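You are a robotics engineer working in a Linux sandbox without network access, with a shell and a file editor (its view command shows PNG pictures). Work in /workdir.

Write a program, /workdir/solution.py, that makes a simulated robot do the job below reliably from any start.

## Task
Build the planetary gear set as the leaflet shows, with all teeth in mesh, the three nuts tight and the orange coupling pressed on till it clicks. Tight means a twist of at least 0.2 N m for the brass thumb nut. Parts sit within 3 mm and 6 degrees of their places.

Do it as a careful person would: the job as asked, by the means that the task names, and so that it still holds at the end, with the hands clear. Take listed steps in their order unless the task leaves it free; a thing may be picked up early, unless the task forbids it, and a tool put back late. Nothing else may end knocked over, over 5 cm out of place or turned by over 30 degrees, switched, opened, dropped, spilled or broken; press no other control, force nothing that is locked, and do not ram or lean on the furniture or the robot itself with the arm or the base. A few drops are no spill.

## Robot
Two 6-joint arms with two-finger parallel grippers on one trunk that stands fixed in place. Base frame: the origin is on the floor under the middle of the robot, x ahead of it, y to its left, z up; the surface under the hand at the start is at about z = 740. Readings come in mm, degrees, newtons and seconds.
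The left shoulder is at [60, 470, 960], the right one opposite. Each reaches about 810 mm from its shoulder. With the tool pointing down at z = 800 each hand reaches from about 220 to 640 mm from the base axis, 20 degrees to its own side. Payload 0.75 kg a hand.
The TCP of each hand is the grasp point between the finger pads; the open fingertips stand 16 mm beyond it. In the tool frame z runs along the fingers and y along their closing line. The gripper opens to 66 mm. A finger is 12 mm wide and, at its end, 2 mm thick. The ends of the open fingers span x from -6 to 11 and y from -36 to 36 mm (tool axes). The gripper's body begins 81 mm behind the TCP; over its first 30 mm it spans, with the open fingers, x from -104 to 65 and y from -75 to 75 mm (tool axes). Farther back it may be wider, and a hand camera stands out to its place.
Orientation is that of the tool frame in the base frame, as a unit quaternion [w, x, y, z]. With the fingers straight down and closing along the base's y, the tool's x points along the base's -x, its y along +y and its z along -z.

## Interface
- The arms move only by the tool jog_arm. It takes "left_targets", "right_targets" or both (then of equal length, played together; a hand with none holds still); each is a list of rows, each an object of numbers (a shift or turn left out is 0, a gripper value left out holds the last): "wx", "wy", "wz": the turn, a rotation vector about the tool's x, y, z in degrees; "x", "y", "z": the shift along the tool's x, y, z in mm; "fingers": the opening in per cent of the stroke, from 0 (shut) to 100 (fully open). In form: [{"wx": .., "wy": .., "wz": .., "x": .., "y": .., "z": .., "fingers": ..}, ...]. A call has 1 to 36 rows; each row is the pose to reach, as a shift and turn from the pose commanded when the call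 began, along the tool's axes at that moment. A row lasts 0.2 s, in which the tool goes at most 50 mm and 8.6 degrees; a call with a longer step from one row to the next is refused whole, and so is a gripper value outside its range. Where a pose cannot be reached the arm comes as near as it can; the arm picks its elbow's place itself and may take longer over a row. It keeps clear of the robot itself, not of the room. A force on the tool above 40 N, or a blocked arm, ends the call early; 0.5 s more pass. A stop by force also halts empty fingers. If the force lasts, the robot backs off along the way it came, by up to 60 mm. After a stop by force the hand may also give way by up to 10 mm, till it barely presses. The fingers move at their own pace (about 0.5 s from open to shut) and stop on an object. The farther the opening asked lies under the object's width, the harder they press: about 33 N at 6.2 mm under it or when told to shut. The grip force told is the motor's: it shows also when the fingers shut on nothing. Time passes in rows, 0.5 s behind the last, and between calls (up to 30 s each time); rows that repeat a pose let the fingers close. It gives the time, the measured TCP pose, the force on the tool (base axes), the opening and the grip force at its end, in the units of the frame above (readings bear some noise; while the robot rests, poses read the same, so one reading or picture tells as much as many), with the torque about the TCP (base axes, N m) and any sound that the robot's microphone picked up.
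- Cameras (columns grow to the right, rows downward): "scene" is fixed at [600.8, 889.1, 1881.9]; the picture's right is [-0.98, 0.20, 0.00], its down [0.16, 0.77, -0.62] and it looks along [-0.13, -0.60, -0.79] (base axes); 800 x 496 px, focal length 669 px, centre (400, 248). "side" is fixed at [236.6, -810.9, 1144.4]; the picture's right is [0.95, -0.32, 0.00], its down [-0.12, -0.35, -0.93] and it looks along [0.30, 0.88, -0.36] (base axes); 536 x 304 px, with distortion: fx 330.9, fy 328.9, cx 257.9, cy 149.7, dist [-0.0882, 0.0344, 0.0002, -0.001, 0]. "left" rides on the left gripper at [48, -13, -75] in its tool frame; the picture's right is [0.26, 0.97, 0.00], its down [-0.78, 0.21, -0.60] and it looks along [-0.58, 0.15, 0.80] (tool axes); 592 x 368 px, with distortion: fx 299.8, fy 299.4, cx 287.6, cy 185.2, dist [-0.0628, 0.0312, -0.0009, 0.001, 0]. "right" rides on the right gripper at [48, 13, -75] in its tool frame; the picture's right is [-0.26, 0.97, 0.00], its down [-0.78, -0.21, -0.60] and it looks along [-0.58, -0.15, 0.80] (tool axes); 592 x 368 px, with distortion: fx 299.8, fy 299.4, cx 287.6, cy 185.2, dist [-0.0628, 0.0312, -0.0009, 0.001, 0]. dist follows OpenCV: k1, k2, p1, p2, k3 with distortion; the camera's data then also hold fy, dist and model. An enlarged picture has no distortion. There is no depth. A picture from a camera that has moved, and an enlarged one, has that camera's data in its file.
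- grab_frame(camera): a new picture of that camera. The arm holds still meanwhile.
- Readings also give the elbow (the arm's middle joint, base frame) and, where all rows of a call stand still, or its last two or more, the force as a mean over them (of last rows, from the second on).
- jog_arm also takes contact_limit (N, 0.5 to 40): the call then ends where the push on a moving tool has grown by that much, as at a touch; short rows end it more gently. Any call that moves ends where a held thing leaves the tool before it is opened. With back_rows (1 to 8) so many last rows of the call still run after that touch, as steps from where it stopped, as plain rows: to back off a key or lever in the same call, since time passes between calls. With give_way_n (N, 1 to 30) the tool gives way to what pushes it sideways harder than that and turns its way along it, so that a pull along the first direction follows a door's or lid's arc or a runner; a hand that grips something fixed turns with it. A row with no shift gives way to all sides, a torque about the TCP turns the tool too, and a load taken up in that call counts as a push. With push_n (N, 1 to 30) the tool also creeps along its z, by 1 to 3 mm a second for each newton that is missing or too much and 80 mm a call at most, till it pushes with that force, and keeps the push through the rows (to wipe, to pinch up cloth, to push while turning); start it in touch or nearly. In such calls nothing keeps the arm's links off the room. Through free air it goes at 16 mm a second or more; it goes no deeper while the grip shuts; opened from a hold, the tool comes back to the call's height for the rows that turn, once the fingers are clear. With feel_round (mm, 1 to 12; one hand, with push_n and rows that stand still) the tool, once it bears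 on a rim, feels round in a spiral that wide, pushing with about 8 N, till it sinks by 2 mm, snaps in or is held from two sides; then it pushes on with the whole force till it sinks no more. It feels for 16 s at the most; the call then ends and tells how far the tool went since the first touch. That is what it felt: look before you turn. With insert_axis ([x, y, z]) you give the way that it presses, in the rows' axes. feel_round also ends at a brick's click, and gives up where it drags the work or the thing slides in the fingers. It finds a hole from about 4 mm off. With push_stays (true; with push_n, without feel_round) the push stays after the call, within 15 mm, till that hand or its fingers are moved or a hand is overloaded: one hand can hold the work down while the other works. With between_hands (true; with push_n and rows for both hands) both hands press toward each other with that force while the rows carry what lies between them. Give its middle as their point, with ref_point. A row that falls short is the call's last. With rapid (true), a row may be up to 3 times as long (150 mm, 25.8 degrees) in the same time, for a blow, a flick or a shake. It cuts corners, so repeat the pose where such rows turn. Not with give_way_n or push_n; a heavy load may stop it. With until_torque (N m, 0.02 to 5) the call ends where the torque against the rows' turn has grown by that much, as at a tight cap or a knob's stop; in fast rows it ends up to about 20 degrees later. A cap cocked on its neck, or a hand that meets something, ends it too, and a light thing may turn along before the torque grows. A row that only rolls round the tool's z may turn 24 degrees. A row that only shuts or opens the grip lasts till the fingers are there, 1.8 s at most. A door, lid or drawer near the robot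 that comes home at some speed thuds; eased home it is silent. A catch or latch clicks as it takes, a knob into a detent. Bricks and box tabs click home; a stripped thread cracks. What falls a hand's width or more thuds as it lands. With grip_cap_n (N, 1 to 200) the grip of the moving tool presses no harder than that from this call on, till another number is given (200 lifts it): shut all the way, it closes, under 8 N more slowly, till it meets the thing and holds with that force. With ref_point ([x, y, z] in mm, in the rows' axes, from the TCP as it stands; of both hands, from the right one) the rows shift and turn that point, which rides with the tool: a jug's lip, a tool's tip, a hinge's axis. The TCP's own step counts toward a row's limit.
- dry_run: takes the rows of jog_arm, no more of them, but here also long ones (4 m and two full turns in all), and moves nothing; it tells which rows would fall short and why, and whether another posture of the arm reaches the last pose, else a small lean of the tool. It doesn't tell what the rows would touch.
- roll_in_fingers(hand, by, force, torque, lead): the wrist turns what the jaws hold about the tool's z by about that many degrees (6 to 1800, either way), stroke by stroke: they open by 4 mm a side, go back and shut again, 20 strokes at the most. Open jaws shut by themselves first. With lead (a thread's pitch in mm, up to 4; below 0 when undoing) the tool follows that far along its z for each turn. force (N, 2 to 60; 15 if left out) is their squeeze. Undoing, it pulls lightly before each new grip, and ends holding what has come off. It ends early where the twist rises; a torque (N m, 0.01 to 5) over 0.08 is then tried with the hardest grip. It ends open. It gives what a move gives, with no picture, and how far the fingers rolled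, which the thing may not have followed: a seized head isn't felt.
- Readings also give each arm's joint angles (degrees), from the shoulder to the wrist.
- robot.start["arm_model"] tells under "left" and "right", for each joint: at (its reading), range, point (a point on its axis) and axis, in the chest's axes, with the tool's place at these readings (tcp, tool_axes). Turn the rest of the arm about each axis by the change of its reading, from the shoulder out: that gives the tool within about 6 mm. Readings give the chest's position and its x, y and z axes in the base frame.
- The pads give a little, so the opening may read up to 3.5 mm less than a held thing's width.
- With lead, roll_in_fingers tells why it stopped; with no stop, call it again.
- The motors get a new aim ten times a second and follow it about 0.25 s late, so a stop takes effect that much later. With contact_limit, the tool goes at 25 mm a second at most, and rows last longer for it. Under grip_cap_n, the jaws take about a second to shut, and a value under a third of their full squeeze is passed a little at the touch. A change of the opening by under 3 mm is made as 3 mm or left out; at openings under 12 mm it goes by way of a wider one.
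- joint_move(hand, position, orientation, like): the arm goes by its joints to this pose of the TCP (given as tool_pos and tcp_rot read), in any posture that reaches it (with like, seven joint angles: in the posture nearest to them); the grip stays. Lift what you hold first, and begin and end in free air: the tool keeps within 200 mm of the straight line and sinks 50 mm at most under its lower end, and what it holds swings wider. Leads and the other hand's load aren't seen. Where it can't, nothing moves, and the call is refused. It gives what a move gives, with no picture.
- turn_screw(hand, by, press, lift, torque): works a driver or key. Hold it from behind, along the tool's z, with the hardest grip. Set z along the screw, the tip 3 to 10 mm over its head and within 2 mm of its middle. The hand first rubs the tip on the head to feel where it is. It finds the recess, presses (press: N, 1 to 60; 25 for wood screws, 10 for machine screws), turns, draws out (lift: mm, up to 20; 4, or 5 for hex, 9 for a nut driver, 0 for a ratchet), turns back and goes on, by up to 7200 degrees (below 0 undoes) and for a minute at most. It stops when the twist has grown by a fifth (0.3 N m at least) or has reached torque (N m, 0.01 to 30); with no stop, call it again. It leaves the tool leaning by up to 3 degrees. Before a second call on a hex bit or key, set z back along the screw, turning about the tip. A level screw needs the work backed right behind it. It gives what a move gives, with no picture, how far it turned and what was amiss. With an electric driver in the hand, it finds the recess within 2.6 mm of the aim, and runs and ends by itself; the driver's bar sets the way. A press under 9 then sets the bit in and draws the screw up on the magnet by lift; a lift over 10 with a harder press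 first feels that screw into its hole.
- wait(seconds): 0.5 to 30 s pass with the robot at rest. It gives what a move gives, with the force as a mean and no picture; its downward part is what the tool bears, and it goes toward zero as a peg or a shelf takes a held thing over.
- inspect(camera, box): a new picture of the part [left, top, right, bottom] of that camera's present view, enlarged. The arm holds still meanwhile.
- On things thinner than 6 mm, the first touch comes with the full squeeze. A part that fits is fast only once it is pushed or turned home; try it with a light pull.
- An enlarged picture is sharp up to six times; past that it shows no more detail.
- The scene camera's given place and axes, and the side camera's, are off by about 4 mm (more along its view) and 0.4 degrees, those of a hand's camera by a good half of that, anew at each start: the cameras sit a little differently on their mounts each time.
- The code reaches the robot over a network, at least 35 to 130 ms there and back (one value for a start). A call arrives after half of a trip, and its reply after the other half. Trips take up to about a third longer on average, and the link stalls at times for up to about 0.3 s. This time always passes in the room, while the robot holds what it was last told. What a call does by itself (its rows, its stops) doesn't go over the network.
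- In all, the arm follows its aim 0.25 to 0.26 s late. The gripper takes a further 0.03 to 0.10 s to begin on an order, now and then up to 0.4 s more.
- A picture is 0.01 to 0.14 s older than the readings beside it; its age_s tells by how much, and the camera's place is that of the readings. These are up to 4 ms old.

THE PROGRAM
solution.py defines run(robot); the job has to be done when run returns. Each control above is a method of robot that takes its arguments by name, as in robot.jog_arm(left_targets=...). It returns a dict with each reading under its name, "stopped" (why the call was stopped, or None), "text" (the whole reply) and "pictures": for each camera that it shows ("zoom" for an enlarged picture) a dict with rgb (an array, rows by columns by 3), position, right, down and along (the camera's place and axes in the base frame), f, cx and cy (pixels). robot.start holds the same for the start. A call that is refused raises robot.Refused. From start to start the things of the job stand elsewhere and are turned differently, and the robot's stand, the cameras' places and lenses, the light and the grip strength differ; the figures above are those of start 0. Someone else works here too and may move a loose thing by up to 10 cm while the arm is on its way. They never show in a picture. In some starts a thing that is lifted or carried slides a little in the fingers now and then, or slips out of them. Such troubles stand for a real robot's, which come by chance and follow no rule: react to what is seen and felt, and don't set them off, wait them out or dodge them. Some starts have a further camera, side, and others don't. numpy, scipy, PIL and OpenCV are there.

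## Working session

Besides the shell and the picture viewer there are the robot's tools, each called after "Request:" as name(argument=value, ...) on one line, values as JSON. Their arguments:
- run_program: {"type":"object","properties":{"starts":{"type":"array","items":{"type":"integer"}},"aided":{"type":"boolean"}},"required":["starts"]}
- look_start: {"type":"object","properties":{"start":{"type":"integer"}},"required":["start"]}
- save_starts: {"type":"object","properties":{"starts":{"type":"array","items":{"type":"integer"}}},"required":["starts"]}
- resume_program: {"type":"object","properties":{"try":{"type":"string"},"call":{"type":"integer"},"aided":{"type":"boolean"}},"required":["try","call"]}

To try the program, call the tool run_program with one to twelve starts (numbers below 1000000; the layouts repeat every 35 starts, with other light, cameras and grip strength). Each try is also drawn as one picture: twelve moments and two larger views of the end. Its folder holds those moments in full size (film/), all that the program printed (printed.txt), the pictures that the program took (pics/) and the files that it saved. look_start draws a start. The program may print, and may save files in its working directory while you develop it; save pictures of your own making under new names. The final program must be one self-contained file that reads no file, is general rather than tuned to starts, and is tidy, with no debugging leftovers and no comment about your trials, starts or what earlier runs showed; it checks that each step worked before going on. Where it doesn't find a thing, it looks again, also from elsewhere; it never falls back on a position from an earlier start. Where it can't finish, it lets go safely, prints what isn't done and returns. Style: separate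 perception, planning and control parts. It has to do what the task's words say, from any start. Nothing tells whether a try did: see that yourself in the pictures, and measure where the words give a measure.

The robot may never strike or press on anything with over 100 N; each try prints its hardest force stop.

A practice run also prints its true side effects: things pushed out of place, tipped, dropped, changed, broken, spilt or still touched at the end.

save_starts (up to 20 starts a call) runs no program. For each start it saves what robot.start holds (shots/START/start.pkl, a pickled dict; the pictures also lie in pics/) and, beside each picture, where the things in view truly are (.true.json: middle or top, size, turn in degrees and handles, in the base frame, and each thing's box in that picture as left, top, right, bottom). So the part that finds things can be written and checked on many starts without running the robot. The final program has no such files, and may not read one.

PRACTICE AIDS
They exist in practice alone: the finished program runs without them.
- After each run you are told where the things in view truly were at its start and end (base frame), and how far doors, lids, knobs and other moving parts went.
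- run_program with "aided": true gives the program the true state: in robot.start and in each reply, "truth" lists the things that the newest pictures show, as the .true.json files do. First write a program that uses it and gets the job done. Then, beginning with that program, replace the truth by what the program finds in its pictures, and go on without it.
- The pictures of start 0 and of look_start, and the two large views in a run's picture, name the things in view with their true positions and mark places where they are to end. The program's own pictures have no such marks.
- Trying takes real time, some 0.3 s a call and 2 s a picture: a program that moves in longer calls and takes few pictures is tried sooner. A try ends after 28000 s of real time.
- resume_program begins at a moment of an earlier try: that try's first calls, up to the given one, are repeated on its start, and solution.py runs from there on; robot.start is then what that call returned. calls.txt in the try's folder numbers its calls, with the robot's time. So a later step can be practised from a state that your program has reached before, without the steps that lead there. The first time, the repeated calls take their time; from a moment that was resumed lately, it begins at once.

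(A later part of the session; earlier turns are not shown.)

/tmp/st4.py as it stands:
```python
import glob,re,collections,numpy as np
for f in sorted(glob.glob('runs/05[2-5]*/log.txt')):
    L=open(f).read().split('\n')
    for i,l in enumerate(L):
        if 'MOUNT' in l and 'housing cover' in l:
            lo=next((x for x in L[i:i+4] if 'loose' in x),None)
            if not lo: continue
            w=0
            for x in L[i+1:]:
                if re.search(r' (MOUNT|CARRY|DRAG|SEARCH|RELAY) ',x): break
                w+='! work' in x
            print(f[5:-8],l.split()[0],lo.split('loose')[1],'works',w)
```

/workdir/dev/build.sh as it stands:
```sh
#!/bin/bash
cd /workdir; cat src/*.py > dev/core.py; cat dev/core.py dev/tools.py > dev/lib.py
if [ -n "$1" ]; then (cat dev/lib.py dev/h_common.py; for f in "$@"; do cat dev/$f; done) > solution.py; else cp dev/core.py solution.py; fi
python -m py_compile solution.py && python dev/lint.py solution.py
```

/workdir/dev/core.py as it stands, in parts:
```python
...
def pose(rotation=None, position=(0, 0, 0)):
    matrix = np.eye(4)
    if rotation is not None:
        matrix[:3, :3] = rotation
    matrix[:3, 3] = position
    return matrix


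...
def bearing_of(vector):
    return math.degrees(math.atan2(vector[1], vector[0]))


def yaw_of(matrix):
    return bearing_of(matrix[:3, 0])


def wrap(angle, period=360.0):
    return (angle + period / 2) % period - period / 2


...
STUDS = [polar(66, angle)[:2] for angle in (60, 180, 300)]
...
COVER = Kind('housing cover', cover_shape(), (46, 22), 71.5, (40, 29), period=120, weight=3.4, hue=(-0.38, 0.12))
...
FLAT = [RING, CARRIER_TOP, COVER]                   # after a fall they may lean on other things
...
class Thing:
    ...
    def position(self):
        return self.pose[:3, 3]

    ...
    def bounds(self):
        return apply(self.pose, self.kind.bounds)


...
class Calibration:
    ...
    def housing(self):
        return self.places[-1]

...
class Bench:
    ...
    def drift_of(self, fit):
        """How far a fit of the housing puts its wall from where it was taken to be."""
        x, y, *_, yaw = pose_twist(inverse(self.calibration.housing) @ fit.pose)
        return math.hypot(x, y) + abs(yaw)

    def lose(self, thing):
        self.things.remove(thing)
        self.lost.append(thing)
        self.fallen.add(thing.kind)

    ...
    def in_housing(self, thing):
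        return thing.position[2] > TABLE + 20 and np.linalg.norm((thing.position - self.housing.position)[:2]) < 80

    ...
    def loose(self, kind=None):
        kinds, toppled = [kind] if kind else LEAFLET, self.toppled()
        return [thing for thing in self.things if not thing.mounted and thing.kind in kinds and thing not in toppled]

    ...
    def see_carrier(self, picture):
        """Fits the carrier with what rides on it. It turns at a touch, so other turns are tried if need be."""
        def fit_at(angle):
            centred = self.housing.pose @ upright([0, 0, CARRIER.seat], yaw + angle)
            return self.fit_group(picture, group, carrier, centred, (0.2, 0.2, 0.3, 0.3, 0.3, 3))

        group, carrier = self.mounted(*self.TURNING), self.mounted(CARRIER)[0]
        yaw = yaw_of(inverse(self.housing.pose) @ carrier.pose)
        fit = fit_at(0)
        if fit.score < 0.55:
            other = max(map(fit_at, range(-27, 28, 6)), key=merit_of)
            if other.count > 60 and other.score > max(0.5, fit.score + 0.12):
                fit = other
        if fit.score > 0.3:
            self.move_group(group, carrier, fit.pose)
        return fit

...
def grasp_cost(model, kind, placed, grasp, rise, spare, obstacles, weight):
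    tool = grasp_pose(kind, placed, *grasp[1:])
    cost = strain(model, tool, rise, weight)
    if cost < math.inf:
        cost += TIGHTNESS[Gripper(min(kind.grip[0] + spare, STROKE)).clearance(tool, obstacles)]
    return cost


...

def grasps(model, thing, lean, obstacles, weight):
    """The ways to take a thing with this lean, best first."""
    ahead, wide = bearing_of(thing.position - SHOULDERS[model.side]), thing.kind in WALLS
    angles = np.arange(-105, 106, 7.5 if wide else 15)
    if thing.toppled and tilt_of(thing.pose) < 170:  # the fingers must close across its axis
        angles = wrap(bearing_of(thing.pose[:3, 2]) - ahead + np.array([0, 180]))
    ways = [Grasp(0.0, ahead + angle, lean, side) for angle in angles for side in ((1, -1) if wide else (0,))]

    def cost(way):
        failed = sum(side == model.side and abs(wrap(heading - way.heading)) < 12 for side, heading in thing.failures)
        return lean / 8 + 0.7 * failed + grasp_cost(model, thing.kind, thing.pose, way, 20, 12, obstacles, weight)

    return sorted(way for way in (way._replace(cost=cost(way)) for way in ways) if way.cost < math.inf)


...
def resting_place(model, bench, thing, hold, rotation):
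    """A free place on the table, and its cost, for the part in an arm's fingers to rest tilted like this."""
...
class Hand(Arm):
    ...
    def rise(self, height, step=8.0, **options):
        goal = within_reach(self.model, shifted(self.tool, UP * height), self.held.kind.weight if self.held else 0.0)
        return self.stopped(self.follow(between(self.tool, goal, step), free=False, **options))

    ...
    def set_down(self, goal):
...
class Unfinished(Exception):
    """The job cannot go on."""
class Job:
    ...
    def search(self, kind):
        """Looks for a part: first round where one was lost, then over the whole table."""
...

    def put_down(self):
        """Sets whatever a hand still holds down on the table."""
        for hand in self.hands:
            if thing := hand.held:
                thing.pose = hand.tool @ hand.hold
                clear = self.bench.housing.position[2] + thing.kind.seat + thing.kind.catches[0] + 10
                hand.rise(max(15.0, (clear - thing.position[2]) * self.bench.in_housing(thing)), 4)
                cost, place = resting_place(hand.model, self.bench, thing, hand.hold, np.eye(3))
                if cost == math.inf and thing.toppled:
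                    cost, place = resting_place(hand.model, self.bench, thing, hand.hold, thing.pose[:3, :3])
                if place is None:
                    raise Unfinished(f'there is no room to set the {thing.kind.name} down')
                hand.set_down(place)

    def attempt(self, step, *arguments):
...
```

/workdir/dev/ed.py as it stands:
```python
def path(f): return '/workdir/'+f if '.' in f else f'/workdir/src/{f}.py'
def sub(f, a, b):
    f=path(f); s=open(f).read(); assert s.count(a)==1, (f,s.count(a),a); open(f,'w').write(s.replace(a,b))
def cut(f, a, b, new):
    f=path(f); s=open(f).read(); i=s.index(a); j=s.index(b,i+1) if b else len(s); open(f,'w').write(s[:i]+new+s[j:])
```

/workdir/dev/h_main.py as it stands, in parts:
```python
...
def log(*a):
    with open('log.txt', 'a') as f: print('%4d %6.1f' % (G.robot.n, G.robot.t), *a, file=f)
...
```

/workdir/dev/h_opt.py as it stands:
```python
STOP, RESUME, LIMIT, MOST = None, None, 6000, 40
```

```bash
cd /workdir/dev; cat > e.py <<'EOF'
from ed import *
sub('i_plan','''        failed = sum(side == model.side and abs(wrap(heading - way.heading)) < 12 for side, heading in thing.failures)
        return lean / 8 + 0.7 * failed + grasp_cost(model, thing.kind, thing.pose, way, 20, 12, obstacles, weight)
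''','''        failed = sum(side == model.side and abs(wrap(heading - way.heading)) < 12 for side, heading in thing.failures)
        return (lean / 8 + 0.7 * failed + blindness(thing, way.heading)
                + grasp_cost(model, thing.kind, thing.pose, way, 20, 12, obstacles, weight))
''')
sub('i_plan','''def grasps(model, thing, lean, obstacles, weight):
''','''def blindness(thing, heading):
    """The cost of not seeing how the cover is turned: only an ear that shows between the fingers tells that."""
    aside = wrap(heading - yaw_of(thing.pose) - bearing_of(STUDS[0]), COVER.period)
    return (aside / 22) ** 2 if thing.kind is COVER else 0.0


def grasps(model, thing, lean, obstacles, weight):
''')
sub('l_job','''    def put_down(self):
        """Sets whatever a hand still holds down on the table."""
        for hand in self.hands:
            if thing := hand.held:
                thing.pose = hand.tool @ hand.hold
                clear = self.bench.housing.position[2] + thing.kind.seat + thing.kind.catches[0] + 10
                hand.rise(max(15.0, (clear - thing.position[2]) * self.bench.in_housing(thing)), 4)
                cost, place = resting_place(hand.model, self.bench, thing, hand.hold, np.eye(3))
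                if cost == math.inf and thing.toppled:
                    cost, place = resting_place(hand.model, self.bench, thing, hand.hold, thing.pose[:3, :3])
                if place is None:
                    raise Unfinished(f'there is no room to set the {thing.kind.name} down')
                hand.set_down(place)
''','''    def lay_aside(self, hand, thing):
        """Lifts the part in a hand clear of the housing, and sets it down on the table."""
        bench, thing.pose = self.bench, hand.tool @ hand.hold
        clear = bench.housing.position[2] + thing.kind.seat + thing.kind.catches[0] + 10
        hand.rise(max(15.0, (clear - thing.bounds[:, 2].min()) * bench.in_housing(thing)), 4)
        cost, place = resting_place(hand.model, bench, thing, hand.hold, np.eye(3))
        if cost == math.inf and thing.toppled:
            cost, place = resting_place(hand.model, bench, thing, hand.hold, thing.pose[:3, :3])
        if place is None:
            raise Unfinished(f'there is no room to set the {thing.kind.name} down')
        hand.set_down(place)

    def put_down(self):
        """Sets down whatever a hand still holds. A flat part that slips on the way may land anyhow."""
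        for hand in self.hands:
            if thing := hand.held:
                try:
                    self.lay_aside(hand, thing)
                except Mishap:
                    if not hand.held and thing.kind in FLAT and thing in self.bench.things:
                        self.bench.lose(thing)
                    raise
''')
sub('l_job','''            if fit.score < 0.55:
                picture, fit = self.sight_housing''','''            if fit.score < (0.42 if bench.drift_of(fit) < 4 else 0.55):
                picture, fit = self.sight_housing''')
EOF
python e.py; cd ..; ls runs/055_start138/ck | awk -F. '$1>=480' | tr '\n' ' '; ls runs/055_start130/ck | awk -F. '$1>=700 && $1<=730' | tr '\n' ' '; cat dev/mk.sh; sed -n 1,200p dev/harness.py 2>/dev/null | head -150
```

```text
0500.pkl 0718.pkl #!/bin/bash
# mk.sh STOP RESUME ; env LIMIT (real s), MOST (mishaps)
cd /workdir; echo "STOP, RESUME, LIMIT, MOST = ${1:-None}, ${2:-None}, ${LIMIT:-1500}, ${MOST:-4}" > dev/h_opt.py; dev/build.sh h_state.py h_opt.py h_main.py $3
```

```bash
cd /workdir; LIMIT=1500 MOST=6 dev/mk.sh "'sun gear shaft'" "['/workdir/runs/055_start138/ck/0500.pkl']"; python -c "import ast;ast.parse(open('solution.py').read())"; sed -n 1,200p dev/h_main.py | grep -n "RESUME" -A12 | head -50
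```

```text
85:        if RESUME: st = min((pickle.load(gzip.open(f)) for f in RESUME), key=lambda st: abs(st['t'] - robot.start['t'])); load_job(s, st); s.shaken = True; robot.n = st['n']; robot.t = st['t']
86-    after(Job, '__init__', started)
87-core_run = run
88-def run(robot):
89-    G.t0 = time.time(); G.robot = Rec2(robot); instrument()
90-    try: core_run(G.robot)
91-    except Exception: log(traceback.format_exc()); print('crash')
92-    log('END real %.0f cpu %.0f' % (time.time() - G.t0, time.process_time()))
```

```bash
cd /workdir; cp dev/h_main.py /tmp/h_main_keep.py; python - <<'EOF'
s=open('dev/h_main.py').read()
s=s.replace("robot.n = st['n']; robot.t = st['t']\n","robot.n = st['n']; robot.t = st['t']; [s.bench.lose(t) for t in s.bench.loose() if t.kind in FLAT and s.bench.in_housing(t)]\n")
open('dev/h_main.py','w').write(s)
EOF
LIMIT=1500 MOST=6 dev/mk.sh "'sun gear shaft'" "['/workdir/runs/055_start138/ck/0500.pkl']"; cp /tmp/h_main_keep.py dev/h_main.py
```

```text
(no output)
```

Request:
resume_program(try="055_start138", call=500)

```text
start 138: the program ran to its end; ended at 772 s after 59 calls; force stops 1, the hardest at 40 N; side effects: none; picture: runs/056_start138/film.png
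truly, at the start (base frame, mm): gear housing middle [492.0, 153.0, 790.0], turned -92.0 degrees; large bearing middle [323.0, 147.0, 746.0], turned -24.0 degrees; planet carrier middle [628.0, 512.0, 762.0], turned -53.0 degrees; planet pin middle [419.0, 331.0, 756.0], turned -36.0 degrees; bronze bush middle [283.0, 236.0, 749.0], turned 63.0 degrees; planet gear middle [472.0, 594.0, 748.0], turned 136.0 degrees; planet pin middle [407.0, 386.0, 756.0], turned -73.0 degrees; bronze bush middle [374.0, 257.0, 749.0], turned 135.0 degrees; planet gear middle [252.0, 321.0, 748.0], turned -157.0 degrees; planet pin middle [386.0, 155.0, 756.0], turned -60.0 degrees; bronze bush middle [312.0, 413.0, 749.0], turned 102.0 degrees; planet gear middle [395.0, 513.0, 748.0], turned 15.0 degrees; ring gear middle [537.0, -21.0, 749.0], turned -86.0 degrees; sun gear shaft middle [469.0, 440.0, 775.0], turned -117.0 degrees; carrier top middle [705.0, -140.0, 745.0], turned 36.0 degrees; housing cover middle [340.0, -49.0, 756.0], turned -85.0 degrees
truly, at the end (base frame, mm): gear housing middle [451.0, 196.0, 790.0], turned -90.0 degrees; large bearing middle [451.0, 192.0, 776.0], turned -24.0 degrees; planet carrier middle [445.0, 188.0, 793.0], turned -147.0 degrees; planet pin middle [450.0, 222.0, 802.0], turned -66.0 degrees; bronze bush middle [478.0, 178.0, 803.0], turned 75.0 degrees; planet gear middle [478.0, 178.0, 804.0], turned 97.0 degrees; planet pin middle [478.0, 178.0, 802.0], turned -88.0 degrees; bronze bush middle [450.0, 222.0, 803.0], turned 139.0 degrees; planet gear middle [427.0, 176.0, 804.0], turned -119.0 degrees; planet pin middle [427.0, 176.0, 802.0], turned -68.0 degrees; bronze bush middle [427.0, 176.0, 803.0], turned 105.0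 degrees; planet gear middle [450.0, 222.0, 804.0], turned -47.0 degrees; ring gear middle [451.0, 202.0, 803.0], turned -90.0 degrees; sun gear shaft middle [469.0, 440.0, 775.0], turned -117.0 degrees; carrier top middle [705.0, -140.0, 745.0], turned 36.0 degrees; housing cover middle [330.0, -292.0, 756.0], turned -107.0 degrees
Stopping: stop asked.
Not mounted: sun gear shaft, carrier top, housing cover, small bearing, thumb nut, orange coupling.
```

```bash
cd /workdir; W=170 dev/lg 056_start138 499 600 | cut -c1-170 | grep -v "^ *[0-9]* [0-9.]* asm"
```

```text
 500 690.5 SEARCH ring gear
 504 694.1 identify (770 -278) a2952 r93 None | ring gear 0.23 n39 1.2s
 505 694.1 identify (519 108) a1773 r105 None | ring gear 0.27 n81 1.7s
 506 694.1 identify (553 187) a1465 r45 None | thumb nut 0.40 n80 bronze bush 0.34 n99 planet gear 0.34 n86 2.4s
 506 694.1 scanned left (418 235) missing 1
 509 703.0 identify (551 197) a3621 r120 None | ring gear 0.32 n76 1.7s
 510 703.0 identify (495 302) a473 r23 None | planet pin 0.37 n62 thumb nut 0.24 n75 bronze bush 0.24 n81 0.8s
 510 703.0 scanned left (408 206) missing 1
 513 710.5 identify (703 304) a17847 r169 None | ring gear 0.20 n135 1.9s
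 514 710.5 identify (475 93) a4565 r129 None | ring gear 0.28 n91 1.8s
 515 710.5 identify (543 159) a312 r27 None | thumb nut 0.33 n30 bronze bush 0.32 n56 planet pin 0.30 n56 0.3s
 516 710.5 identify (550 309) a156 r29 None | bronze bush 0.34 n84 planet pin 0.20 n77 planet gear 0.17 n86 0.6s
 517 710.5 identify (487 -208) a120 r11 None | bronze bush 0.27 n33 planet gear 0.25 n74 thumb nut 0.22 n75 0.3s
 517 710.5 scanned left (451 236) missing 1
 519 719.1 CHECK housing
 521 729.0 REFIND housing
 523 731.9 housing fit 0.63 n932 (452 195) -90
 525 736.5 housing fit 0.61 n875 (452 196) -89
 527 740.1 TIPPING carrier 0.69 62.7 None
 527 740.1 MOUNT left ring gear (447 196) cost 2.0 head -50 lean 6 -> (452 196)
 529 743.7 seated 0.88 n75 [-4.2 2.1 43.1 -5.9 3.4 -4.3]
 529 743.7 loose 0.88 [0.3 0.4 -0.6 0. 0.4 -0.1]
 532 747.9 gripped w 12.0 F 33.1 err [0. -0.3 -0.3]
 533 747.9 held 0.81 n31 [0. -0.8 0.3 -0.1 -0.1 -0.]
 534 750.3 sink 51.0 [-2. 0.7 47.5 0.2 0.3 -0.5] F [-8.6 4.3 -4.7]
 535 750.3 held 0.81 n31 [-0.2 0.8 -0.4 -1. -0.5 -1.3]
 536 750.3 align [-2.1 1.8 47.5 -0.7 -0.2 -1.7] asm 0.69 n69 [-0.9 0.6 -0.6] carrier 0.58 62.8
 538 751.6 align [-2.5 3.6 46.9 0.2 -0. -0.6] asm 0.67 n79 [-0. -0.3 -0.4] carrier 0.59 63.3
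 540 753.0 align [-1.2 1.7 46.9 0.2 0.1 -0.3] asm 0.67 n73 [-0.2 -0.4 -0.3] carrier 0.60 63.3
 542 754.3 align [-0.9 1.1 47.9 0.1 0.1 0.1] asm 0.67 n71 [0.3 -0.7 -0.4] carrier 0.58 63.1
 544 755.3 align [-0.2 0.3 48.3 0. 0. 0.] asm 0.65 n71 [-0.1 -0.4 -0.4] carrier 0.58 63.0
 545 757.0 sink 40.0 [0.3 -0.2 39.1 0.3 -0. 0.1] F [0.8 -0.7 -1.6]
 546 757.0 held 0.85 n31 [-0. -0. 0.2 -0.4 -0.1 0.]
 548 758.6 align [-0.3 -0.1 22.7 -0.1 -0.1 0.5] asm 0.64 n60 [0. -0.2 -0.3] carrier 0.56 63.6
 549 760.6 sink 10.5 [0.1 -0.2 9. 0.3 0. 0.3] F [2. -1.3 -2.4]
 550 760.6 held 0.80 n30 [-0. -0.1 -0.1 0.5 0.2 0.]
 551 762.4 sink -3.0 [0.7 -0.6 -0.4 0.3 -0.1 0.1] F [1. -0.1 7.7]
 552 762.4 held 0.85 n29 [-0. 0.1 0.3 -0.2 -0. -0.1]
 558 768.0 seated 0.92 n73 [0.4 0. 0.3 0.3 -0.3 -0.3]
 559 772.5 END real 142 cpu 26
```

```bash
cd /workdir; rm -rf /tmp/src_057; cp -r src /tmp/src_057; LIMIT=6000 MOST=40 dev/mk.sh None None; python -c "import ast;ast.parse(open('solution.py').read())"; df -h /workdir | tail -1
```

```text
/dev/vda        252G   15G   67G  19% /
```

Request:
run_program(starts=[142,143,144,146,147,148,149,150,151,152,153,154])

```text
start 142: the program ran to its end; ended at 1455 s after 877 calls; force stops 2, the hardest at 40 N; side effects: none; picture: runs/057_start142/film.png
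truly, at the start (base frame, mm): gear housing middle [502.0, 111.0, 790.0], turned -89.0 degrees; large bearing middle [347.0, 76.0, 746.0], turned -113.0 degrees; planet carrier middle [593.0, 297.0, 764.0], turned 176.0 degrees; planet pin middle [340.0, 510.0, 756.0], turned -126.0 degrees; bronze bush middle [418.0, 362.0, 749.0], turned -2.0 degrees; planet gear middle [285.0, 447.0, 748.0], turned -24.0 degrees; planet pin middle [731.0, 400.0, 756.0], turned -83.0 degrees; bronze bush middle [622.0, 212.0, 749.0], turned 23.0 degrees; planet gear middle [316.0, 234.0, 748.0], turned 75.0 degrees; planet pin middle [484.0, 235.0, 756.0], turned 85.0 degrees; bronze bush middle [421.0, 430.0, 749.0], turned -80.0 degrees; planet gear middle [679.0, 420.0, 748.0], turned -153.0 degrees; ring gear middle [541.0, -70.0, 749.0], turned 6.0 degrees; sun gear shaft middle [343.0, 303.0, 775.0], turned 169.0 degrees; carrier top middle [608.0, -201.0, 745.0], turned 78.0 degrees; housing cover middle [355.0, -117.0, 756.0], turned -86.0 degrees
truly, at the end (base frame, mm): gear housing middle [437.0, 156.0, 790.0], turned -88.0 degrees; large bearing middle [437.0, 152.0, 776.0], turned -99.0 degrees; planet carrier middle [437.0, 160.0, 793.0], turned 94.0 degrees; planet pin middle [413.0, 135.0, 802.0], turned -164.0 degrees; bronze bush middle [464.0, 140.0, 803.0], turned -21.0 degrees; planet gear middle [436.0, 182.0, 804.0], turned -68.0 degrees; planet pin middle [436.0, 182.0, 802.0], turned -80.0 degrees; bronze bush middle [412.0, 135.0, 803.0], turned 5.0 degrees; planet gear middle [464.0, 139.0, 804.0], turned 100.0 degrees; planet pin middle [464.0, 139.0, 802.0], turned 103.0 degrees; bronze bush middle [436.0, 182.0, 803.0], turned -126.0 degrees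; planet gear middle [412.0, 135.0, 804.0], turned -140.0 degrees; ring gear middle [429.0, 147.0, 803.0], turned 32.0 degrees; sun gear shaft middle [437.0, 152.0, 831.0], turned 159.0 degrees; carrier top middle [431.0, 148.0, 816.0], turned -146.0 degrees; housing cover middle [437.0, 162.0, 828.0], turned -88.0 degrees
The gear set is built.

start 143: the program ran to its end; ended at 1698 s after 1050 calls; force stops 18, the hardest at 40 N; side effects: none; picture: runs/057_start143/film.png
truly, at the start (base frame, mm): gear housing middle [573.0, 16.0, 790.0], turned 94.0 degrees; large bearing middle [345.0, 217.0, 746.0], turned 165.0 degrees; planet carrier middle [713.0, 355.0, 762.0], turned -19.0 degrees; planet pin middle [397.0, 156.0, 756.0], turned 144.0 degrees; bronze bush middle [346.0, -6.0, 749.0], turned -172.0 degrees; planet gear middle [376.0, 49.0, 748.0], turned -63.0 degrees; planet pin middle [688.0, 95.0, 756.0], turned 115.0 degrees; bronze bush middle [470.0, 315.0, 749.0], turned -25.0 degrees; planet gear middle [480.0, 265.0, 748.0], turned -82.0 degrees; planet pin middle [520.0, 129.0, 756.0], turned 79.0 degrees; bronze bush middle [465.0, 384.0, 749.0], turned 22.0 degrees; planet gear middle [521.0, 411.0, 748.0], turned 25.0 degrees; ring gear middle [585.0, -199.0, 749.0], turned -109.0 degrees; sun gear shaft middle [486.0, 204.0, 775.0], turned 114.0 degrees; carrier top middle [753.0, -325.0, 745.0], turned 154.0 degrees; housing cover middle [386.0, -244.0, 756.0], turned -80.0 degrees
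truly, at the end (base frame, mm): gear housing middle [399.0, -142.0, 790.0], turned 92.0 degrees; large bearing middle [399.0, -138.0, 776.0], turned 135.0 degrees; planet carrier middle [399.0, -145.0, 793.0], turned -91.0 degrees; planet pin middle [425.0, -123.0, 802.0], turned 111.0 degrees; bronze bush middle [425.0, -122.0, 803.0], turned 167.0 degrees; planet gear middle [425.0, -123.0, 804.0], turned -97.0 degrees; planet pin middle [399.0, -167.0, 802.0], turned 138.0 degrees; bronze bush middle [399.0, -167.0, 803.0], turned -69.0 degrees; planet gear middle [399.0, -167.0, 804.0], turned -95.0 degrees; planet pin middle [373.0, -122.0, 803.0], turned 63.0 degrees; bronze bush middle [373.0, -122.0, 803.0], turned -66.0 degrees; planet gear middle [373.0, -123.0, 804.0], turned -71.0 degrees; ring gear middle [390.0, -133.0, 803.0], turned -27.0 degrees; sun gear shaft middle [399.0, -137.0, 831.0], turned 61.0 degrees; carrier top middle [393.0, -134.0, 816.0], turned 150.0 degrees; housing cover middle [391.0, -133.0, 828.0], turned -28.0 degrees
Trying again: the thumb nut is not where it was.
The gear set is built.

start 144: the program ran to its end; ended at 1480 s after 959 calls; force stops 6, the hardest at 40 N; side effects: none; picture: runs/057_start144/film.png
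truly, at the start (base frame, mm): gear housing middle [538.0, 54.0, 790.0], turned -179.0 degrees; large bearing middle [415.0, 259.0, 746.0], turned 153.0 degrees; planet carrier middle [386.0, 391.0, 762.0], turned -112.0 degrees; planet pin middle [591.0, 163.0, 756.0], turned 113.0 degrees; bronze bush middle [629.0, 288.0, 749.0], turned -55.0 degrees; planet gear middle [394.0, 187.0, 748.0], turned -153.0 degrees; planet pin middle [722.0, 371.0, 756.0], turned 117.0 degrees; bronze bush middle [679.0, 316.0, 749.0], turned 114.0 degrees; planet gear middle [437.0, 483.0, 748.0], turned -11.0 degrees; planet pin middle [484.0, 297.0, 756.0], turned 44.0 degrees; bronze bush middle [331.0, 86.0, 749.0], turned -60.0 degrees; planet gear middle [342.0, 259.0, 748.0], turned -93.0 degrees; ring gear middle [528.0, -143.0, 749.0], turned -72.0 degrees; sun gear shaft middle [276.0, 196.0, 775.0], turned -153.0 degrees; carrier top middle [732.0, -265.0, 745.0], turned 50.0 degrees; housing cover middle [357.0, -205.0, 756.0], turned -91.0 degrees
truly, at the end (base frame, mm): gear housing middle [425.0, 135.0, 790.0], turned -177.0 degrees; large bearing middle [421.0, 135.0, 776.0], turned 167.0 degrees; planet carrier middle [418.0, 128.0, 793.0], turned -118.0 degrees; planet pin middle [408.0, 108.0, 803.0], turned 118.0 degrees; bronze bush middle [452.0, 136.0, 803.0], turned -73.0 degrees; planet gear middle [408.0, 108.0, 804.0], turned 180.0 degrees; planet pin middle [452.0, 136.0, 802.0], turned 97.0 degrees; bronze bush middle [408.0, 108.0, 803.0], turned 84.0 degrees; planet gear middle [405.0, 160.0, 804.0], turned -59.0 degrees; planet pin middle [406.0, 160.0, 802.0], turned 30.0 degrees; bronze bush middle [405.0, 160.0, 803.0], turned -51.0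 degrees; planet gear middle [452.0, 136.0, 804.0], turned -107.0 degrees; ring gear middle [416.0, 143.0, 803.0], turned -57.0 degrees; sun gear shaft middle [422.0, 135.0, 831.0], turned -149.0 degrees; carrier top middle [418.0, 141.0, 816.0], turned 123.0 degrees; housing cover middle [416.0, 143.0, 828.0], turned -57.0 degrees
Trying again: the large bearing slipped out of the fingers.
Trying again: the planet pin is not where it was.
Trying again: the carrier top slipped out of the fingers.
The gear set is built.

start 146: the program ran to its end; ended at 1631 s after 1049 calls; force stops 9, the hardest at 40 N; side effects: none; picture: runs/057_start146/film.png
truly, at the start (base frame, mm): gear housing middle [504.0, 49.0, 790.0], turned -94.0 degrees; large bearing middle [677.0, 280.0, 746.0], turned 130.0 degrees; planet carrier middle [434.0, 302.0, 762.0], turned -37.0 degrees; planet pin middle [274.0, 216.0, 756.0], turned 70.0 degrees; bronze bush middle [626.0, 128.0, 749.0], turned -93.0 degrees; planet gear middle [301.0, 429.0, 748.0], turned 25.0 degrees; planet pin middle [359.0, 220.0, 756.0], turned -73.0 degrees; bronze bush middle [373.0, 69.0, 749.0], turned 49.0 degrees; planet gear middle [342.0, 282.0, 748.0], turned 69.0 degrees; planet pin middle [397.0, 166.0, 756.0], turned 81.0 degrees; bronze bush middle [274.0, 331.0, 749.0], turned 65.0 degrees; planet gear middle [465.0, 206.0, 748.0], turned -160.0 degrees; ring gear middle [572.0, -165.0, 749.0], turned 0.0 degrees; sun gear shaft middle [266.0, 29.0, 775.0], turned 47.0 degrees; carrier top middle [518.0, -408.0, 745.0], turned -37.0 degrees; housing cover middle [388.0, -160.0, 756.0], turned -88.0 degrees
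truly, at the end (base frame, mm): gear housing middle [397.0, 135.0, 790.0], turned -93.0 degrees; large bearing middle [397.0, 131.0, 776.0], turned 119.0 degrees; planet carrier middle [403.0, 127.0, 793.0], turned -35.0 degrees; planet pin middle [370.0, 118.0, 802.0], turned 51.0 degrees; bronze bush middle [371.0, 118.0, 803.0], turned -125.0 degrees; planet gear middle [371.0, 118.0, 804.0], turned 10.0 degrees; planet pin middle [400.0, 161.0, 802.0], turned -91.0 degrees; bronze bush middle [422.0, 114.0, 803.0], turned 68.0 degrees; planet gear middle [400.0, 161.0, 804.0], turned 33.0 degrees; planet pin middle [422.0, 114.0, 802.0], turned 79.0 degrees; bronze bush middle [400.0, 161.0, 803.0], turned 40.0 degrees; planet gear middle [422.0, 113.0, 804.0], turned 176.0 degrees; ring gear middle [388.0, 126.0, 803.0], turned 27.0 degrees; sun gear shaft middle [397.0, 131.0, 831.0], turned 65.0 degrees; carrier top middle [398.0, 138.0, 816.0], turned 85.0 degrees; housing cover middle [397.0, 140.0, 828.0], turned -93.0 degrees
Trying again: the carrier top slipped out of the fingers.
Trying again: the carrier top caught on its way in.
The gear set is built.

start 147: the program ran to its end; ended at 1551 s after 981 calls; force stops 1, the hardest at 40 N; side effects: none; picture: runs/057_start147/film.png
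truly, at the start (base frame, mm): gear housing middle [503.0, 134.0, 790.0], turned 3.0 degrees; large bearing middle [354.0, 168.0, 746.0], turned -163.0 degrees; planet carrier middle [305.0, 497.0, 762.0], turned 97.0 degrees; planet pin middle [617.0, 477.0, 756.0], turned 89.0 degrees; bronze bush middle [646.0, 229.0, 749.0], turned 87.0 degrees; planet gear middle [473.0, 508.0, 748.0], turned 154.0 degrees; planet pin middle [566.0, 271.0, 756.0], turned 102.0 degrees; bronze bush middle [320.0, 324.0, 749.0], turned -87.0 degrees; planet gear middle [290.0, 229.0, 748.0], turned -96.0 degrees; planet pin middle [343.0, 217.0, 756.0], turned 1.0 degrees; bronze bush middle [383.0, 283.0, 749.0], turned -73.0 degrees; planet gear middle [667.0, 440.0, 748.0], turned -46.0 degrees; ring gear middle [525.0, -35.0, 749.0], turned -90.0 degrees; sun gear shaft middle [440.0, 275.0, 775.0], turned -146.0 degrees; carrier top middle [576.0, -311.0, 745.0], turned 131.0 degrees; housing cover middle [362.0, -110.0, 756.0], turned -80.0 degrees
truly, at the end (base frame, mm): gear housing middle [464.0, 159.0, 790.0], turned 3.0 degrees; large bearing middle [468.0, 160.0, 776.0], turned -135.0 degrees; planet carrier middle [472.0, 166.0, 793.0], turned 60.0 degrees; bronze bush middle [484.0, 185.0, 803.0], turned 74.0 degrees; planet gear middle [484.0, 133.0, 804.0], turned 105.0 degrees; planet pin middle [484.0, 133.0, 802.0], turned 91.0 degrees; bronze bush middle [439.0, 160.0, 803.0], turned -99.0 degrees; planet gear middle [439.0, 160.0, 804.0], turned -86.0 degrees; planet pin middle [439.0, 160.0, 802.0], turned 3.0 degrees; bronze bush middle [484.0, 133.0, 803.0], turned -79.0 degrees; planet gear middle [484.0, 185.0, 804.0], turned -133.0 degrees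; ring gear middle [459.0, 159.0, 803.0], turned 3.0 degrees; sun gear shaft middle [468.0, 160.0, 831.0], turned -156.0 degrees; carrier top middle [462.0, 159.0, 816.0], turned 180.0 degrees; housing cover middle [473.0, 168.0, 828.0], turned -117.0 degrees; small bearing middle [469.0, 160.0, 844.0], turned 51.0 degrees
Trying again: the large bearing is not where it was.
Trying again: the ring gear does not sit in its place.
Trying again: the ring gear does not sit in its place.
The gear set is built.

start 148: the program ran to its end; ended at 1479 s after 920 calls; force stops 3, the hardest at 40 N; side effects: none; picture: runs/057_start148/film.png
truly, at the start (base frame, mm): gear housing middle [447.0, 3.0, 790.0], turned -88.0 degrees; large bearing middle [308.0, -9.0, 746.0], turned 106.0 degrees; planet carrier middle [725.0, 218.0, 762.0], turned 172.0 degrees; planet pin middle [603.0, 233.0, 756.0], turned 167.0 degrees; bronze bush middle [270.0, 96.0, 749.0], turned 109.0 degrees; planet gear middle [290.0, 361.0, 748.0], turned 3.0 degrees; planet pin middle [568.0, 65.0, 756.0], turned 91.0 degrees; bronze bush middle [321.0, 162.0, 749.0], turned 172.0 degrees; planet gear middle [516.0, 460.0, 748.0], turned 7.0 degrees; planet pin middle [511.0, 129.0, 756.0], turned 42.0 degrees; bronze bush middle [384.0, 188.0, 749.0], turned 34.0 degrees; planet gear middle [464.0, 154.0, 748.0], turned 158.0 degrees; ring gear middle [532.0, -184.0, 749.0], turned -92.0 degrees; sun gear shaft middle [320.0, -81.0, 775.0], turned 176.0 degrees; carrier top middle [508.0, -423.0, 745.0], turned -48.0 degrees; housing cover middle [355.0, -201.0, 756.0], turned -97.0 degrees
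truly, at the end (base frame, mm): gear housing middle [401.0, 141.0, 790.0], turned -88.0 degrees; large bearing middle [401.0, 138.0, 776.0], turned 125.0 degrees; planet carrier middle [395.0, 134.0, 793.0], turned -149.0 degrees; planet pin middle [375.0, 122.0, 802.0], turned 143.0 degrees; bronze bush middle [375.0, 122.0, 803.0], turned 152.0 degrees; planet gear middle [375.0, 122.0, 804.0], turned 13.0 degrees; planet pin middle [401.0, 167.0, 802.0], turned 115.0 degrees; bronze bush middle [427.0, 123.0, 803.0], turned 176.0 degrees; planet gear middle [427.0, 123.0, 804.0], turned -35.0 degrees; planet pin middle [427.0, 123.0, 802.0], turned 36.0 degrees; bronze bush middle [401.0, 168.0, 803.0], turned 35.0 degrees; planet gear middle [401.0, 168.0, 804.0], turned 156.0 degrees; ring gear middle [401.0, 147.0, 803.0], turned -88.0 degrees; sun gear shaft middle [401.0, 138.0, 831.0], turned -167.0 degrees; carrier top middle [408.0, 134.0, 816.0], turned -29.0 degrees; housing cover middle [401.0, 147.0, 828.0], turned -88.0 degrees
The gear set is built.

start 149: the program ran to its end; ended at 1254 s after 830 calls; force stops 0; side effects: none; picture: runs/057_start149/film.png
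truly, at the start (base frame, mm): gear housing middle [505.0, 218.0, 790.0], turned 93.0 degrees; large bearing middle [287.0, 228.0, 746.0], turned 103.0 degrees; planet carrier middle [653.0, 601.0, 762.0], turned -29.0 degrees; planet pin middle [402.0, 633.0, 756.0], turned 156.0 degrees; bronze bush middle [371.0, 292.0, 749.0], turned 52.0 degrees; planet gear middle [288.0, 440.0, 748.0], turned 147.0 degrees; planet pin middle [322.0, 642.0, 756.0], turned -147.0 degrees; bronze bush middle [321.0, 520.0, 749.0], turned -85.0 degrees; planet gear middle [508.0, 362.0, 748.0], turned 103.0 degrees; planet pin middle [411.0, 543.0, 756.0], turned -3.0 degrees; bronze bush middle [371.0, 486.0, 749.0], turned -36.0 degrees; planet gear middle [641.0, 503.0, 748.0], turned -27.0 degrees; ring gear middle [529.0, 24.0, 749.0], turned 3.0 degrees; sun gear shaft middle [425.0, 450.0, 775.0], turned 169.0 degrees; carrier top middle [677.0, -108.0, 745.0], turned 144.0 degrees; housing cover middle [346.0, 16.0, 756.0], turned -103.0 degrees
truly, at the end (base frame, mm): gear housing middle [505.0, 218.0, 790.0], turned 93.0 degrees; large bearing middle [505.0, 221.0, 776.0], turned 123.0 degrees; planet carrier middle [506.0, 214.0, 793.0], turned -80.0 degrees; planet pin middle [477.0, 232.0, 802.0], turned 111.0 degrees; bronze bush middle [529.0, 241.0, 803.0], turned 102.0 degrees; planet gear middle [510.0, 192.0, 804.0], turned 102.0 degrees; planet pin middle [510.0, 192.0, 802.0], turned 133.0 degrees; bronze bush middle [510.0, 192.0, 803.0], turned -158.0 degrees; planet gear middle [478.0, 232.0, 804.0], turned 79.0 degrees; planet pin middle [528.0, 241.0, 802.0], turned -68.0 degrees; bronze bush middle [478.0, 232.0, 803.0], turned -64.0 degrees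; planet gear middle [529.0, 241.0, 804.0], turned -40.0 degrees; ring gear middle [505.0, 212.0, 803.0], turned 93.0 degrees; sun gear shaft middle [505.0, 222.0, 831.0], turned 144.0 degrees; carrier top middle [507.0, 215.0, 816.0], turned -80.0 degrees; housing cover middle [513.0, 227.0, 828.0], turned -147.0 degrees
Trying again: the carrier top is not where it was.
The gear set is built.

start 150: the program ran to its end; ended at 1484 s after 921 calls; force stops 2, the hardest at 40 N; side effects: none; picture: runs/057_start150/film.png
truly, at the start (base frame, mm): gear housing middle [472.0, 23.0, 790.0], turned -86.0 degrees; large bearing middle [438.0, 204.0, 746.0], turned 54.0 degrees; planet carrier middle [717.0, 413.0, 762.0], turned 180.0 degrees; planet pin middle [606.0, 47.0, 756.0], turned 14.0 degrees; bronze bush middle [635.0, 357.0, 749.0], turned 129.0 degrees; planet gear middle [342.0, 119.0, 748.0], turned 43.0 degrees; planet pin middle [448.0, 296.0, 756.0], turned 42.0 degrees; bronze bush middle [641.0, 267.0, 749.0], turned 144.0 degrees; planet gear middle [327.0, 40.0, 748.0], turned 138.0 degrees; planet pin middle [635.0, 30.0, 756.0], turned -104.0 degrees; bronze bush middle [487.0, 516.0, 749.0], turned -110.0 degrees; planet gear middle [416.0, 407.0, 748.0], turned -51.0 degrees; ring gear middle [512.0, -171.0, 749.0], turned 172.0 degrees; sun gear shaft middle [271.0, 149.0, 775.0], turned -106.0 degrees; carrier top middle [444.0, -366.0, 745.0], turned 107.0 degrees; housing cover middle [330.0, -160.0, 756.0], turned -84.0 degrees
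truly, at the end (base frame, mm): gear housing middle [402.0, 142.0, 790.0], turned -87.0 degrees; large bearing middle [403.0, 138.0, 776.0], turned 44.0 degrees; planet carrier middle [403.0, 145.0, 793.0], turned 90.0 degrees; planet pin middle [403.0, 168.0, 802.0], turned -34.0 degrees; bronze bush middle [403.0, 168.0, 803.0], turned 99.0 degrees; planet gear middle [428.0, 123.0, 804.0], turned 63.0 degrees; bronze bush middle [377.0, 123.0, 803.0], turned 115.0 degrees; planet gear middle [377.0, 123.0, 804.0], turned 159.0 degrees; planet pin middle [377.0, 123.0, 802.0], turned -32.0 degrees; planet gear middle [403.0, 168.0, 804.0], turned -81.0 degrees; ring gear middle [412.0, 133.0, 803.0], turned 153.0 degrees; sun gear shaft middle [403.0, 138.0, 831.0], turned -99.0 degrees; carrier top middle [396.0, 134.0, 816.0], turned -149.0 degrees; housing cover middle [402.0, 148.0, 828.0], turned -87.0 degrees; small bearing middle [403.0, 138.0, 844.0], turned 134.0 degrees; brass thumb nut middle [347.0, 102.0, 838.0], turned 83.0 degrees
Trying again: the housing cover slipped out of the fingers.
The gear set is built.

start 151: the program ran to its end; ended at 1455 s after 920 calls; force stops 1, the hardest at 40 N; side effects: none; picture: runs/057_start151/film.png
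truly, at the start (base frame, mm): gear housing middle [485.0, 154.0, 790.0], turned -90.0 degrees; large bearing middle [446.0, 497.0, 746.0], turned 9.0 degrees; planet carrier middle [341.0, 597.0, 762.0], turned 70.0 degrees; planet pin middle [593.0, 365.0, 756.0], turned -38.0 degrees; bronze bush middle [369.0, 159.0, 749.0], turned -1.0 degrees; planet gear middle [325.0, 511.0, 748.0], turned 30.0 degrees; planet pin middle [587.0, 200.0, 756.0], turned 141.0 degrees; bronze bush middle [626.0, 114.0, 749.0], turned -24.0 degrees; planet gear middle [295.0, 236.0, 748.0], turned -74.0 degrees; planet pin middle [396.0, 413.0, 756.0], turned 60.0 degrees; bronze bush middle [342.0, 457.0, 749.0], turned -28.0 degrees; planet gear middle [481.0, 338.0, 748.0], turned 71.0 degrees; ring gear middle [537.0, -40.0, 749.0], turned -87.0 degrees; sun gear shaft middle [310.0, 170.0, 775.0], turned 167.0 degrees; carrier top middle [599.0, -205.0, 745.0], turned 79.0 degrees; housing cover middle [358.0, -73.0, 756.0], turned -93.0 degrees
truly, at the end (base frame, mm): gear housing middle [455.0, 174.0, 790.0], turned -89.0 degrees; large bearing middle [455.0, 170.0, 776.0], turned -33.0 degrees; planet carrier middle [461.0, 167.0, 793.0], turned -28.0 degrees; planet pin middle [454.0, 200.0, 802.0], turned -87.0 degrees; bronze bush middle [480.0, 156.0, 803.0], turned 51.0 degrees; planet gear middle [429.0, 154.0, 804.0], turned 8.0 degrees; planet pin middle [429.0, 154.0, 802.0], turned 127.0 degrees; bronze bush middle [429.0, 154.0, 803.0], turned -47.0 degrees; planet gear middle [481.0, 156.0, 804.0], turned -66.0 degrees; planet pin middle [481.0, 156.0, 802.0], turned 28.0 degrees; bronze bush middle [454.0, 200.0, 803.0], turned -77.0 degrees; planet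 gear middle [454.0, 200.0, 804.0], turned 30.0 degrees; ring gear middle [455.0, 180.0, 803.0], turned -89.0 degrees; sun gear shaft middle [454.0, 170.0, 831.0], turned 177.0 degrees; carrier top middle [448.0, 167.0, 816.0], turned -148.0 degrees; housing cover middle [455.0, 180.0, 828.0], turned -89.0 degrees
Trying again: the planet pin is not where it was.
Trying again: the bronze bush is not where it was.
Trying again: the ring gear is not where it was.
Trying again: the ring gear slipped out of the fingers.
Trying again: the carrier top slipped out of the fingers.
Trying again: the housing cover slipped out of the fingers.
The gear set is built.

start 152: the program ran to its end; ended at 1409 s after 930 calls; force stops 2, the hardest at 40 N; side effects: none; picture: runs/057_start152/film.png
truly, at the start (base frame, mm): gear housing middle [522.0, 156.0, 790.0], turned 19.0 degrees; large bearing middle [390.0, 464.0, 746.0], turned -174.0 degrees; planet carrier middle [688.0, 446.0, 762.0], turned -130.0 degrees; planet pin middle [489.0, 462.0, 756.0], turned 152.0 degrees; bronze bush middle [281.0, 344.0, 749.0], turned -68.0 degrees; planet gear middle [313.0, 217.0, 748.0], turned -81.0 degrees; planet pin middle [425.0, 411.0, 756.0], turned -173.0 degrees; bronze bush middle [323.0, 418.0, 749.0], turned -96.0 degrees; planet gear middle [333.0, 332.0, 748.0], turned 21.0 degrees; planet pin middle [295.0, 166.0, 756.0], turned 43.0 degrees; bronze bush middle [579.0, 576.0, 749.0], turned 81.0 degrees; planet gear middle [414.0, 536.0, 748.0], turned 150.0 degrees; ring gear middle [506.0, -44.0, 749.0], turned -90.0 degrees; sun gear shaft middle [278.0, 65.0, 775.0], turned 63.0 degrees; carrier top middle [501.0, -190.0, 745.0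], turned 16.0 degrees; housing cover middle [355.0, -65.0, 756.0], turned -90.0 degrees
truly, at the end (base frame, mm): gear housing middle [455.0, 190.0, 790.0], turned 13.0 degrees; large bearing middle [458.0, 191.0, 776.0], turned 152.0 degrees; planet carrier middle [451.0, 189.0, 793.0], turned -170.0 degrees; planet pin middle [469.0, 219.0, 802.0], turned 111.0 degrees; bronze bush middle [469.0, 219.0, 803.0], turned -58.0 degrees; planet gear middle [469.0, 219.0, 804.0], turned -77.0 degrees; planet pin middle [429.0, 185.0, 802.0], turned 180.0 degrees; bronze bush middle [429.0, 185.0, 803.0], turned -99.0 degrees; planet gear middle [429.0, 186.0, 804.0], turned 43.0 degrees; planet pin middle [477.0, 167.0, 802.0], turned 63.0 degrees; bronze bush middle [477.0, 167.0, 803.0], turned 34.0 degrees; planet gear middle [477.0, 168.0, 804.0], turned 117.0 degrees; ring gear middle [449.0, 189.0, 803.0], turned 13.0 degrees; sun gear shaft middle [458.0, 191.0, 831.0], turned 96.0 degrees; carrier top middle [461.0, 197.0, 816.0], turned 69.0 degrees; housing cover middle [462.0, 200.0, 828.0], turned -107.0 degrees
Trying again: the planet gear does not sit in its place.
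The gear set is built.

start 153: the program ran to its end; ended at 1463 s after 895 calls; force stops 0; side effects: none; picture: runs/057_start153/film.png
truly, at the start (base frame, mm): gear housing middle [506.0, 130.0, 790.0], turned 89.0 degrees; large bearing middle [337.0, 349.0, 746.0], turned -33.0 degrees; planet carrier middle [638.0, 389.0, 765.0], turned 142.0 degrees; planet pin middle [609.0, 273.0, 756.0], turned 87.0 degrees; bronze bush middle [385.0, 276.0, 749.0], turned -67.0 degrees; planet gear middle [496.0, 602.0, 748.0], turned 77.0 degrees; planet pin middle [662.0, 192.0, 756.0], turned -179.0 degrees; bronze bush middle [539.0, 254.0, 749.0], turned -69.0 degrees; planet gear middle [337.0, 511.0, 748.0], turned 57.0 degrees; planet pin middle [614.0, 230.0, 756.0], turned 41.0 degrees; bronze bush middle [376.0, 216.0, 749.0], turned 119.0 degrees; planet gear middle [403.0, 429.0, 748.0], turned 120.0 degrees; ring gear middle [575.0, -35.0, 749.0], turned -90.0 degrees; sun gear shaft middle [518.0, 315.0, 775.0], turned 97.0 degrees; carrier top middle [674.0, -180.0, 745.0], turned -36.0 degrees; housing cover middle [404.0, -109.0, 756.0], turned 23.0 degrees
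truly, at the end (base frame, mm): gear housing middle [484.0, 166.0, 790.0], turned 89.0 degrees; large bearing middle [485.0, 170.0, 776.0], turned -45.0 degrees; planet carrier middle [479.0, 174.0, 793.0], turned 151.0 degrees; planet pin middle [459.0, 185.0, 802.0], turned 58.0 degrees; bronze bush middle [486.0, 141.0, 803.0], turned -104.0 degrees; planet gear middle [486.0, 141.0, 804.0], turned 13.0 degrees; planet pin middle [486.0, 141.0, 802.0], turned -160.0 degrees; bronze bush middle [459.0, 185.0, 803.0], turned -69.0 degrees; planet gear middle [511.0, 186.0, 804.0], turned 38.0 degrees; planet pin middle [511.0, 186.0, 802.0], turned 49.0 degrees; bronze bush middle [510.0, 186.0, 803.0], turned 128.0 degrees; planet gear middle [459.0, 185.0, 804.0], turned 85.0 degrees; ring gear middle [476.0, 175.0, 803.0], turned -31.0 degrees; sun gear shaft middle [485.0, 170.0, 831.0], turned 73.0 degrees; carrier top middle [491.0, 174.0, 816.0], turned 31.0 degrees; housing cover middle [476.0, 175.0, 828.0], turned -31.0 degrees
Trying again: the fingers missed the planet pin.
The gear set is built.

start 154: the program ran to its end; ended at 1373 s after 858 calls; force stops 0; side effects: none; picture: runs/057_start154/film.png
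truly, at the start (base frame, mm): gear housing middle [456.0, 91.0, 790.0], turned 83.0 degrees; large bearing middle [469.0, 314.0, 746.0], turned 87.0 degrees; planet carrier middle [578.0, 534.0, 762.0], turned 180.0 degrees; planet pin middle [317.0, 342.0, 756.0], turned -105.0 degrees; bronze bush middle [433.0, 380.0, 749.0], turned -28.0 degrees; planet gear middle [460.0, 560.0, 748.0], turned 174.0 degrees; planet pin middle [602.0, 188.0, 756.0], turned -23.0 degrees; bronze bush middle [685.0, 406.0, 749.0], turned -161.0 degrees; planet gear middle [374.0, 304.0, 748.0], turned -110.0 degrees; planet pin middle [402.0, 443.0, 756.0], turned -55.0 degrees; bronze bush middle [302.0, 383.0, 749.0], turned -179.0 degrees; planet gear middle [475.0, 437.0, 748.0], turned -178.0 degrees; ring gear middle [538.0, -135.0, 749.0], turned -61.0 degrees; sun gear shaft middle [292.0, 16.0, 775.0], turned 51.0 degrees; carrier top middle [610.0, -278.0, 745.0], turned -80.0 degrees; housing cover middle [355.0, -115.0, 756.0], turned -90.0 degrees
truly, at the end (base frame, mm): gear housing middle [439.0, 112.0, 790.0], turned 84.0 degrees; large bearing middle [439.0, 116.0, 776.0], turned 65.0 degrees; planet carrier middle [433.0, 120.0, 793.0], turned 149.0 degrees; planet pin middle [465.0, 130.0, 802.0], turned -133.0 degrees; bronze bush middle [413.0, 131.0, 803.0], turned -58.0 degrees; planet gear middle [413.0, 131.0, 804.0], turned 124.0 degrees; planet pin middle [438.0, 85.0, 802.0], turned -42.0 degrees; bronze bush middle [465.0, 130.0, 803.0], turned 166.0 degrees; planet gear middle [465.0, 130.0, 804.0], turned -92.0 degrees; planet pin middle [413.0, 131.0, 802.0], turned -89.0 degrees; bronze bush middle [438.0, 85.0, 803.0], turned 141.0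 degrees; planet gear middle [438.0, 86.0, 804.0], turned 123.0 degrees; ring gear middle [431.0, 122.0, 803.0], turned -36.0 degrees; sun gear shaft middle [439.0, 116.0, 831.0], turned 78.0 degrees; carrier top middle [445.0, 119.0, 816.0], turned 29.0 degrees; housing cover middle [448.0, 120.0, 828.0], turned -156.0 degrees
Trying again: the small bearing is not where it was.
The gear set is built.
```

```bash
cd /workdir; sed -i 's/05\[2-5\]/057/' /tmp/st4.py; python /tmp/st4.py; for r in runs/057_*; do echo -n "$(basename $r) "; python - $r <<'EOF'
import sys,re
L=open(sys.argv[1]+'/log.txt').read().split('\n')
peaks=[];cur=None
for l in L:
    if 'MOUNT' in l:
        cur=[] if 'thumb nut' in l else None
        if cur is not None: peaks.append(cur)
    m=re.search(r'roll 2 Tz (\S+)',l)
    if m and cur is not None: cur.append(float(m[1]))
print([max(p,default=None) for p in peaks],[l.split('!')[-1].strip()[:40] for l in L if 'snap' in l or 'click' in l][-2:])
EOF
done; ls runs/057_start142
```

```text
057_start142 572  0.82 [ 0.2  0.3 -0.9  0.1  0.1  0.2] works 0
057_start143 749  0.77 [-1.1  0.4  0.2  0.   0.1 -0.1] works 0
057_start144 644  0.83 [ 0.5  1.  -0.6  0.1  0.1 -0.1] works 2
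057_start146 723  0.82 [ 0.4  0.2 -0.7  0.1  0.1  0.4] works 0
057_start147 663  0.81 [ 0.1  0.3 -0.4  0.1  0.1  0.2] works 0
057_start148 595  0.83 [ 0.7  0.3 -0.5  0.1  0.1  0. ] works 0
057_start149 510  0.71 [ 1.  -0.3 -1.   0.   0.1  0.4] works 0
057_start150 607  0.85 [ 1.  -0.3 -0.7  0.  -0.1 -0.1] works 1
057_start151 600  0.78 [-2.1  1.4 -0.1  0.1  0.  -0.1] works 0
057_start152 630  0.74 [-0.7  0.5 -0.6 -0.   0.1  0.2] works 0
057_start153 552  0.84 [-0.8 -0.4 -0.3  0.   0.   0.2] works 0
057_start154 548  0.81 [ 0.3  0.1 -0.4 -0.   0.1  0.1] works 0
057_start142 [0.35, 0.39, 0.43] ['heard snap']
057_start143 [0.39, 0.36, 0.39] ['heard snap']
057_start144 [0.44, 0.4, 0.38] ['heard snap']
057_start146 [0.37, 0.36, 0.34] ['heard snap']
057_start147 [0.42, 0.34, 0.32] ['heard snap']
057_start148 [0.38, 0.33, 0.37] ['heard snap']
057_start149 [0.31, 0.38, 0.38] ['heard snap']
057_start150 [0.34, 0.32, 0.38] ['heard snap']
057_start151 [0.37, 0.38, 0.35] ['heard snap']
057_start152 [0.37, 0.4, 0.43] ['heard snap']
057_start153 [0.4, 0.37, 0.38] ['heard snap']
057_start154 [0.39, 0.36, 0.31] ['heard snap']
calls.txt
ck
d
film
film.png
follow.pkl
log.txt
map.png
moves.pkl
pics
printed.txt
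solution.py
texts.txt
```

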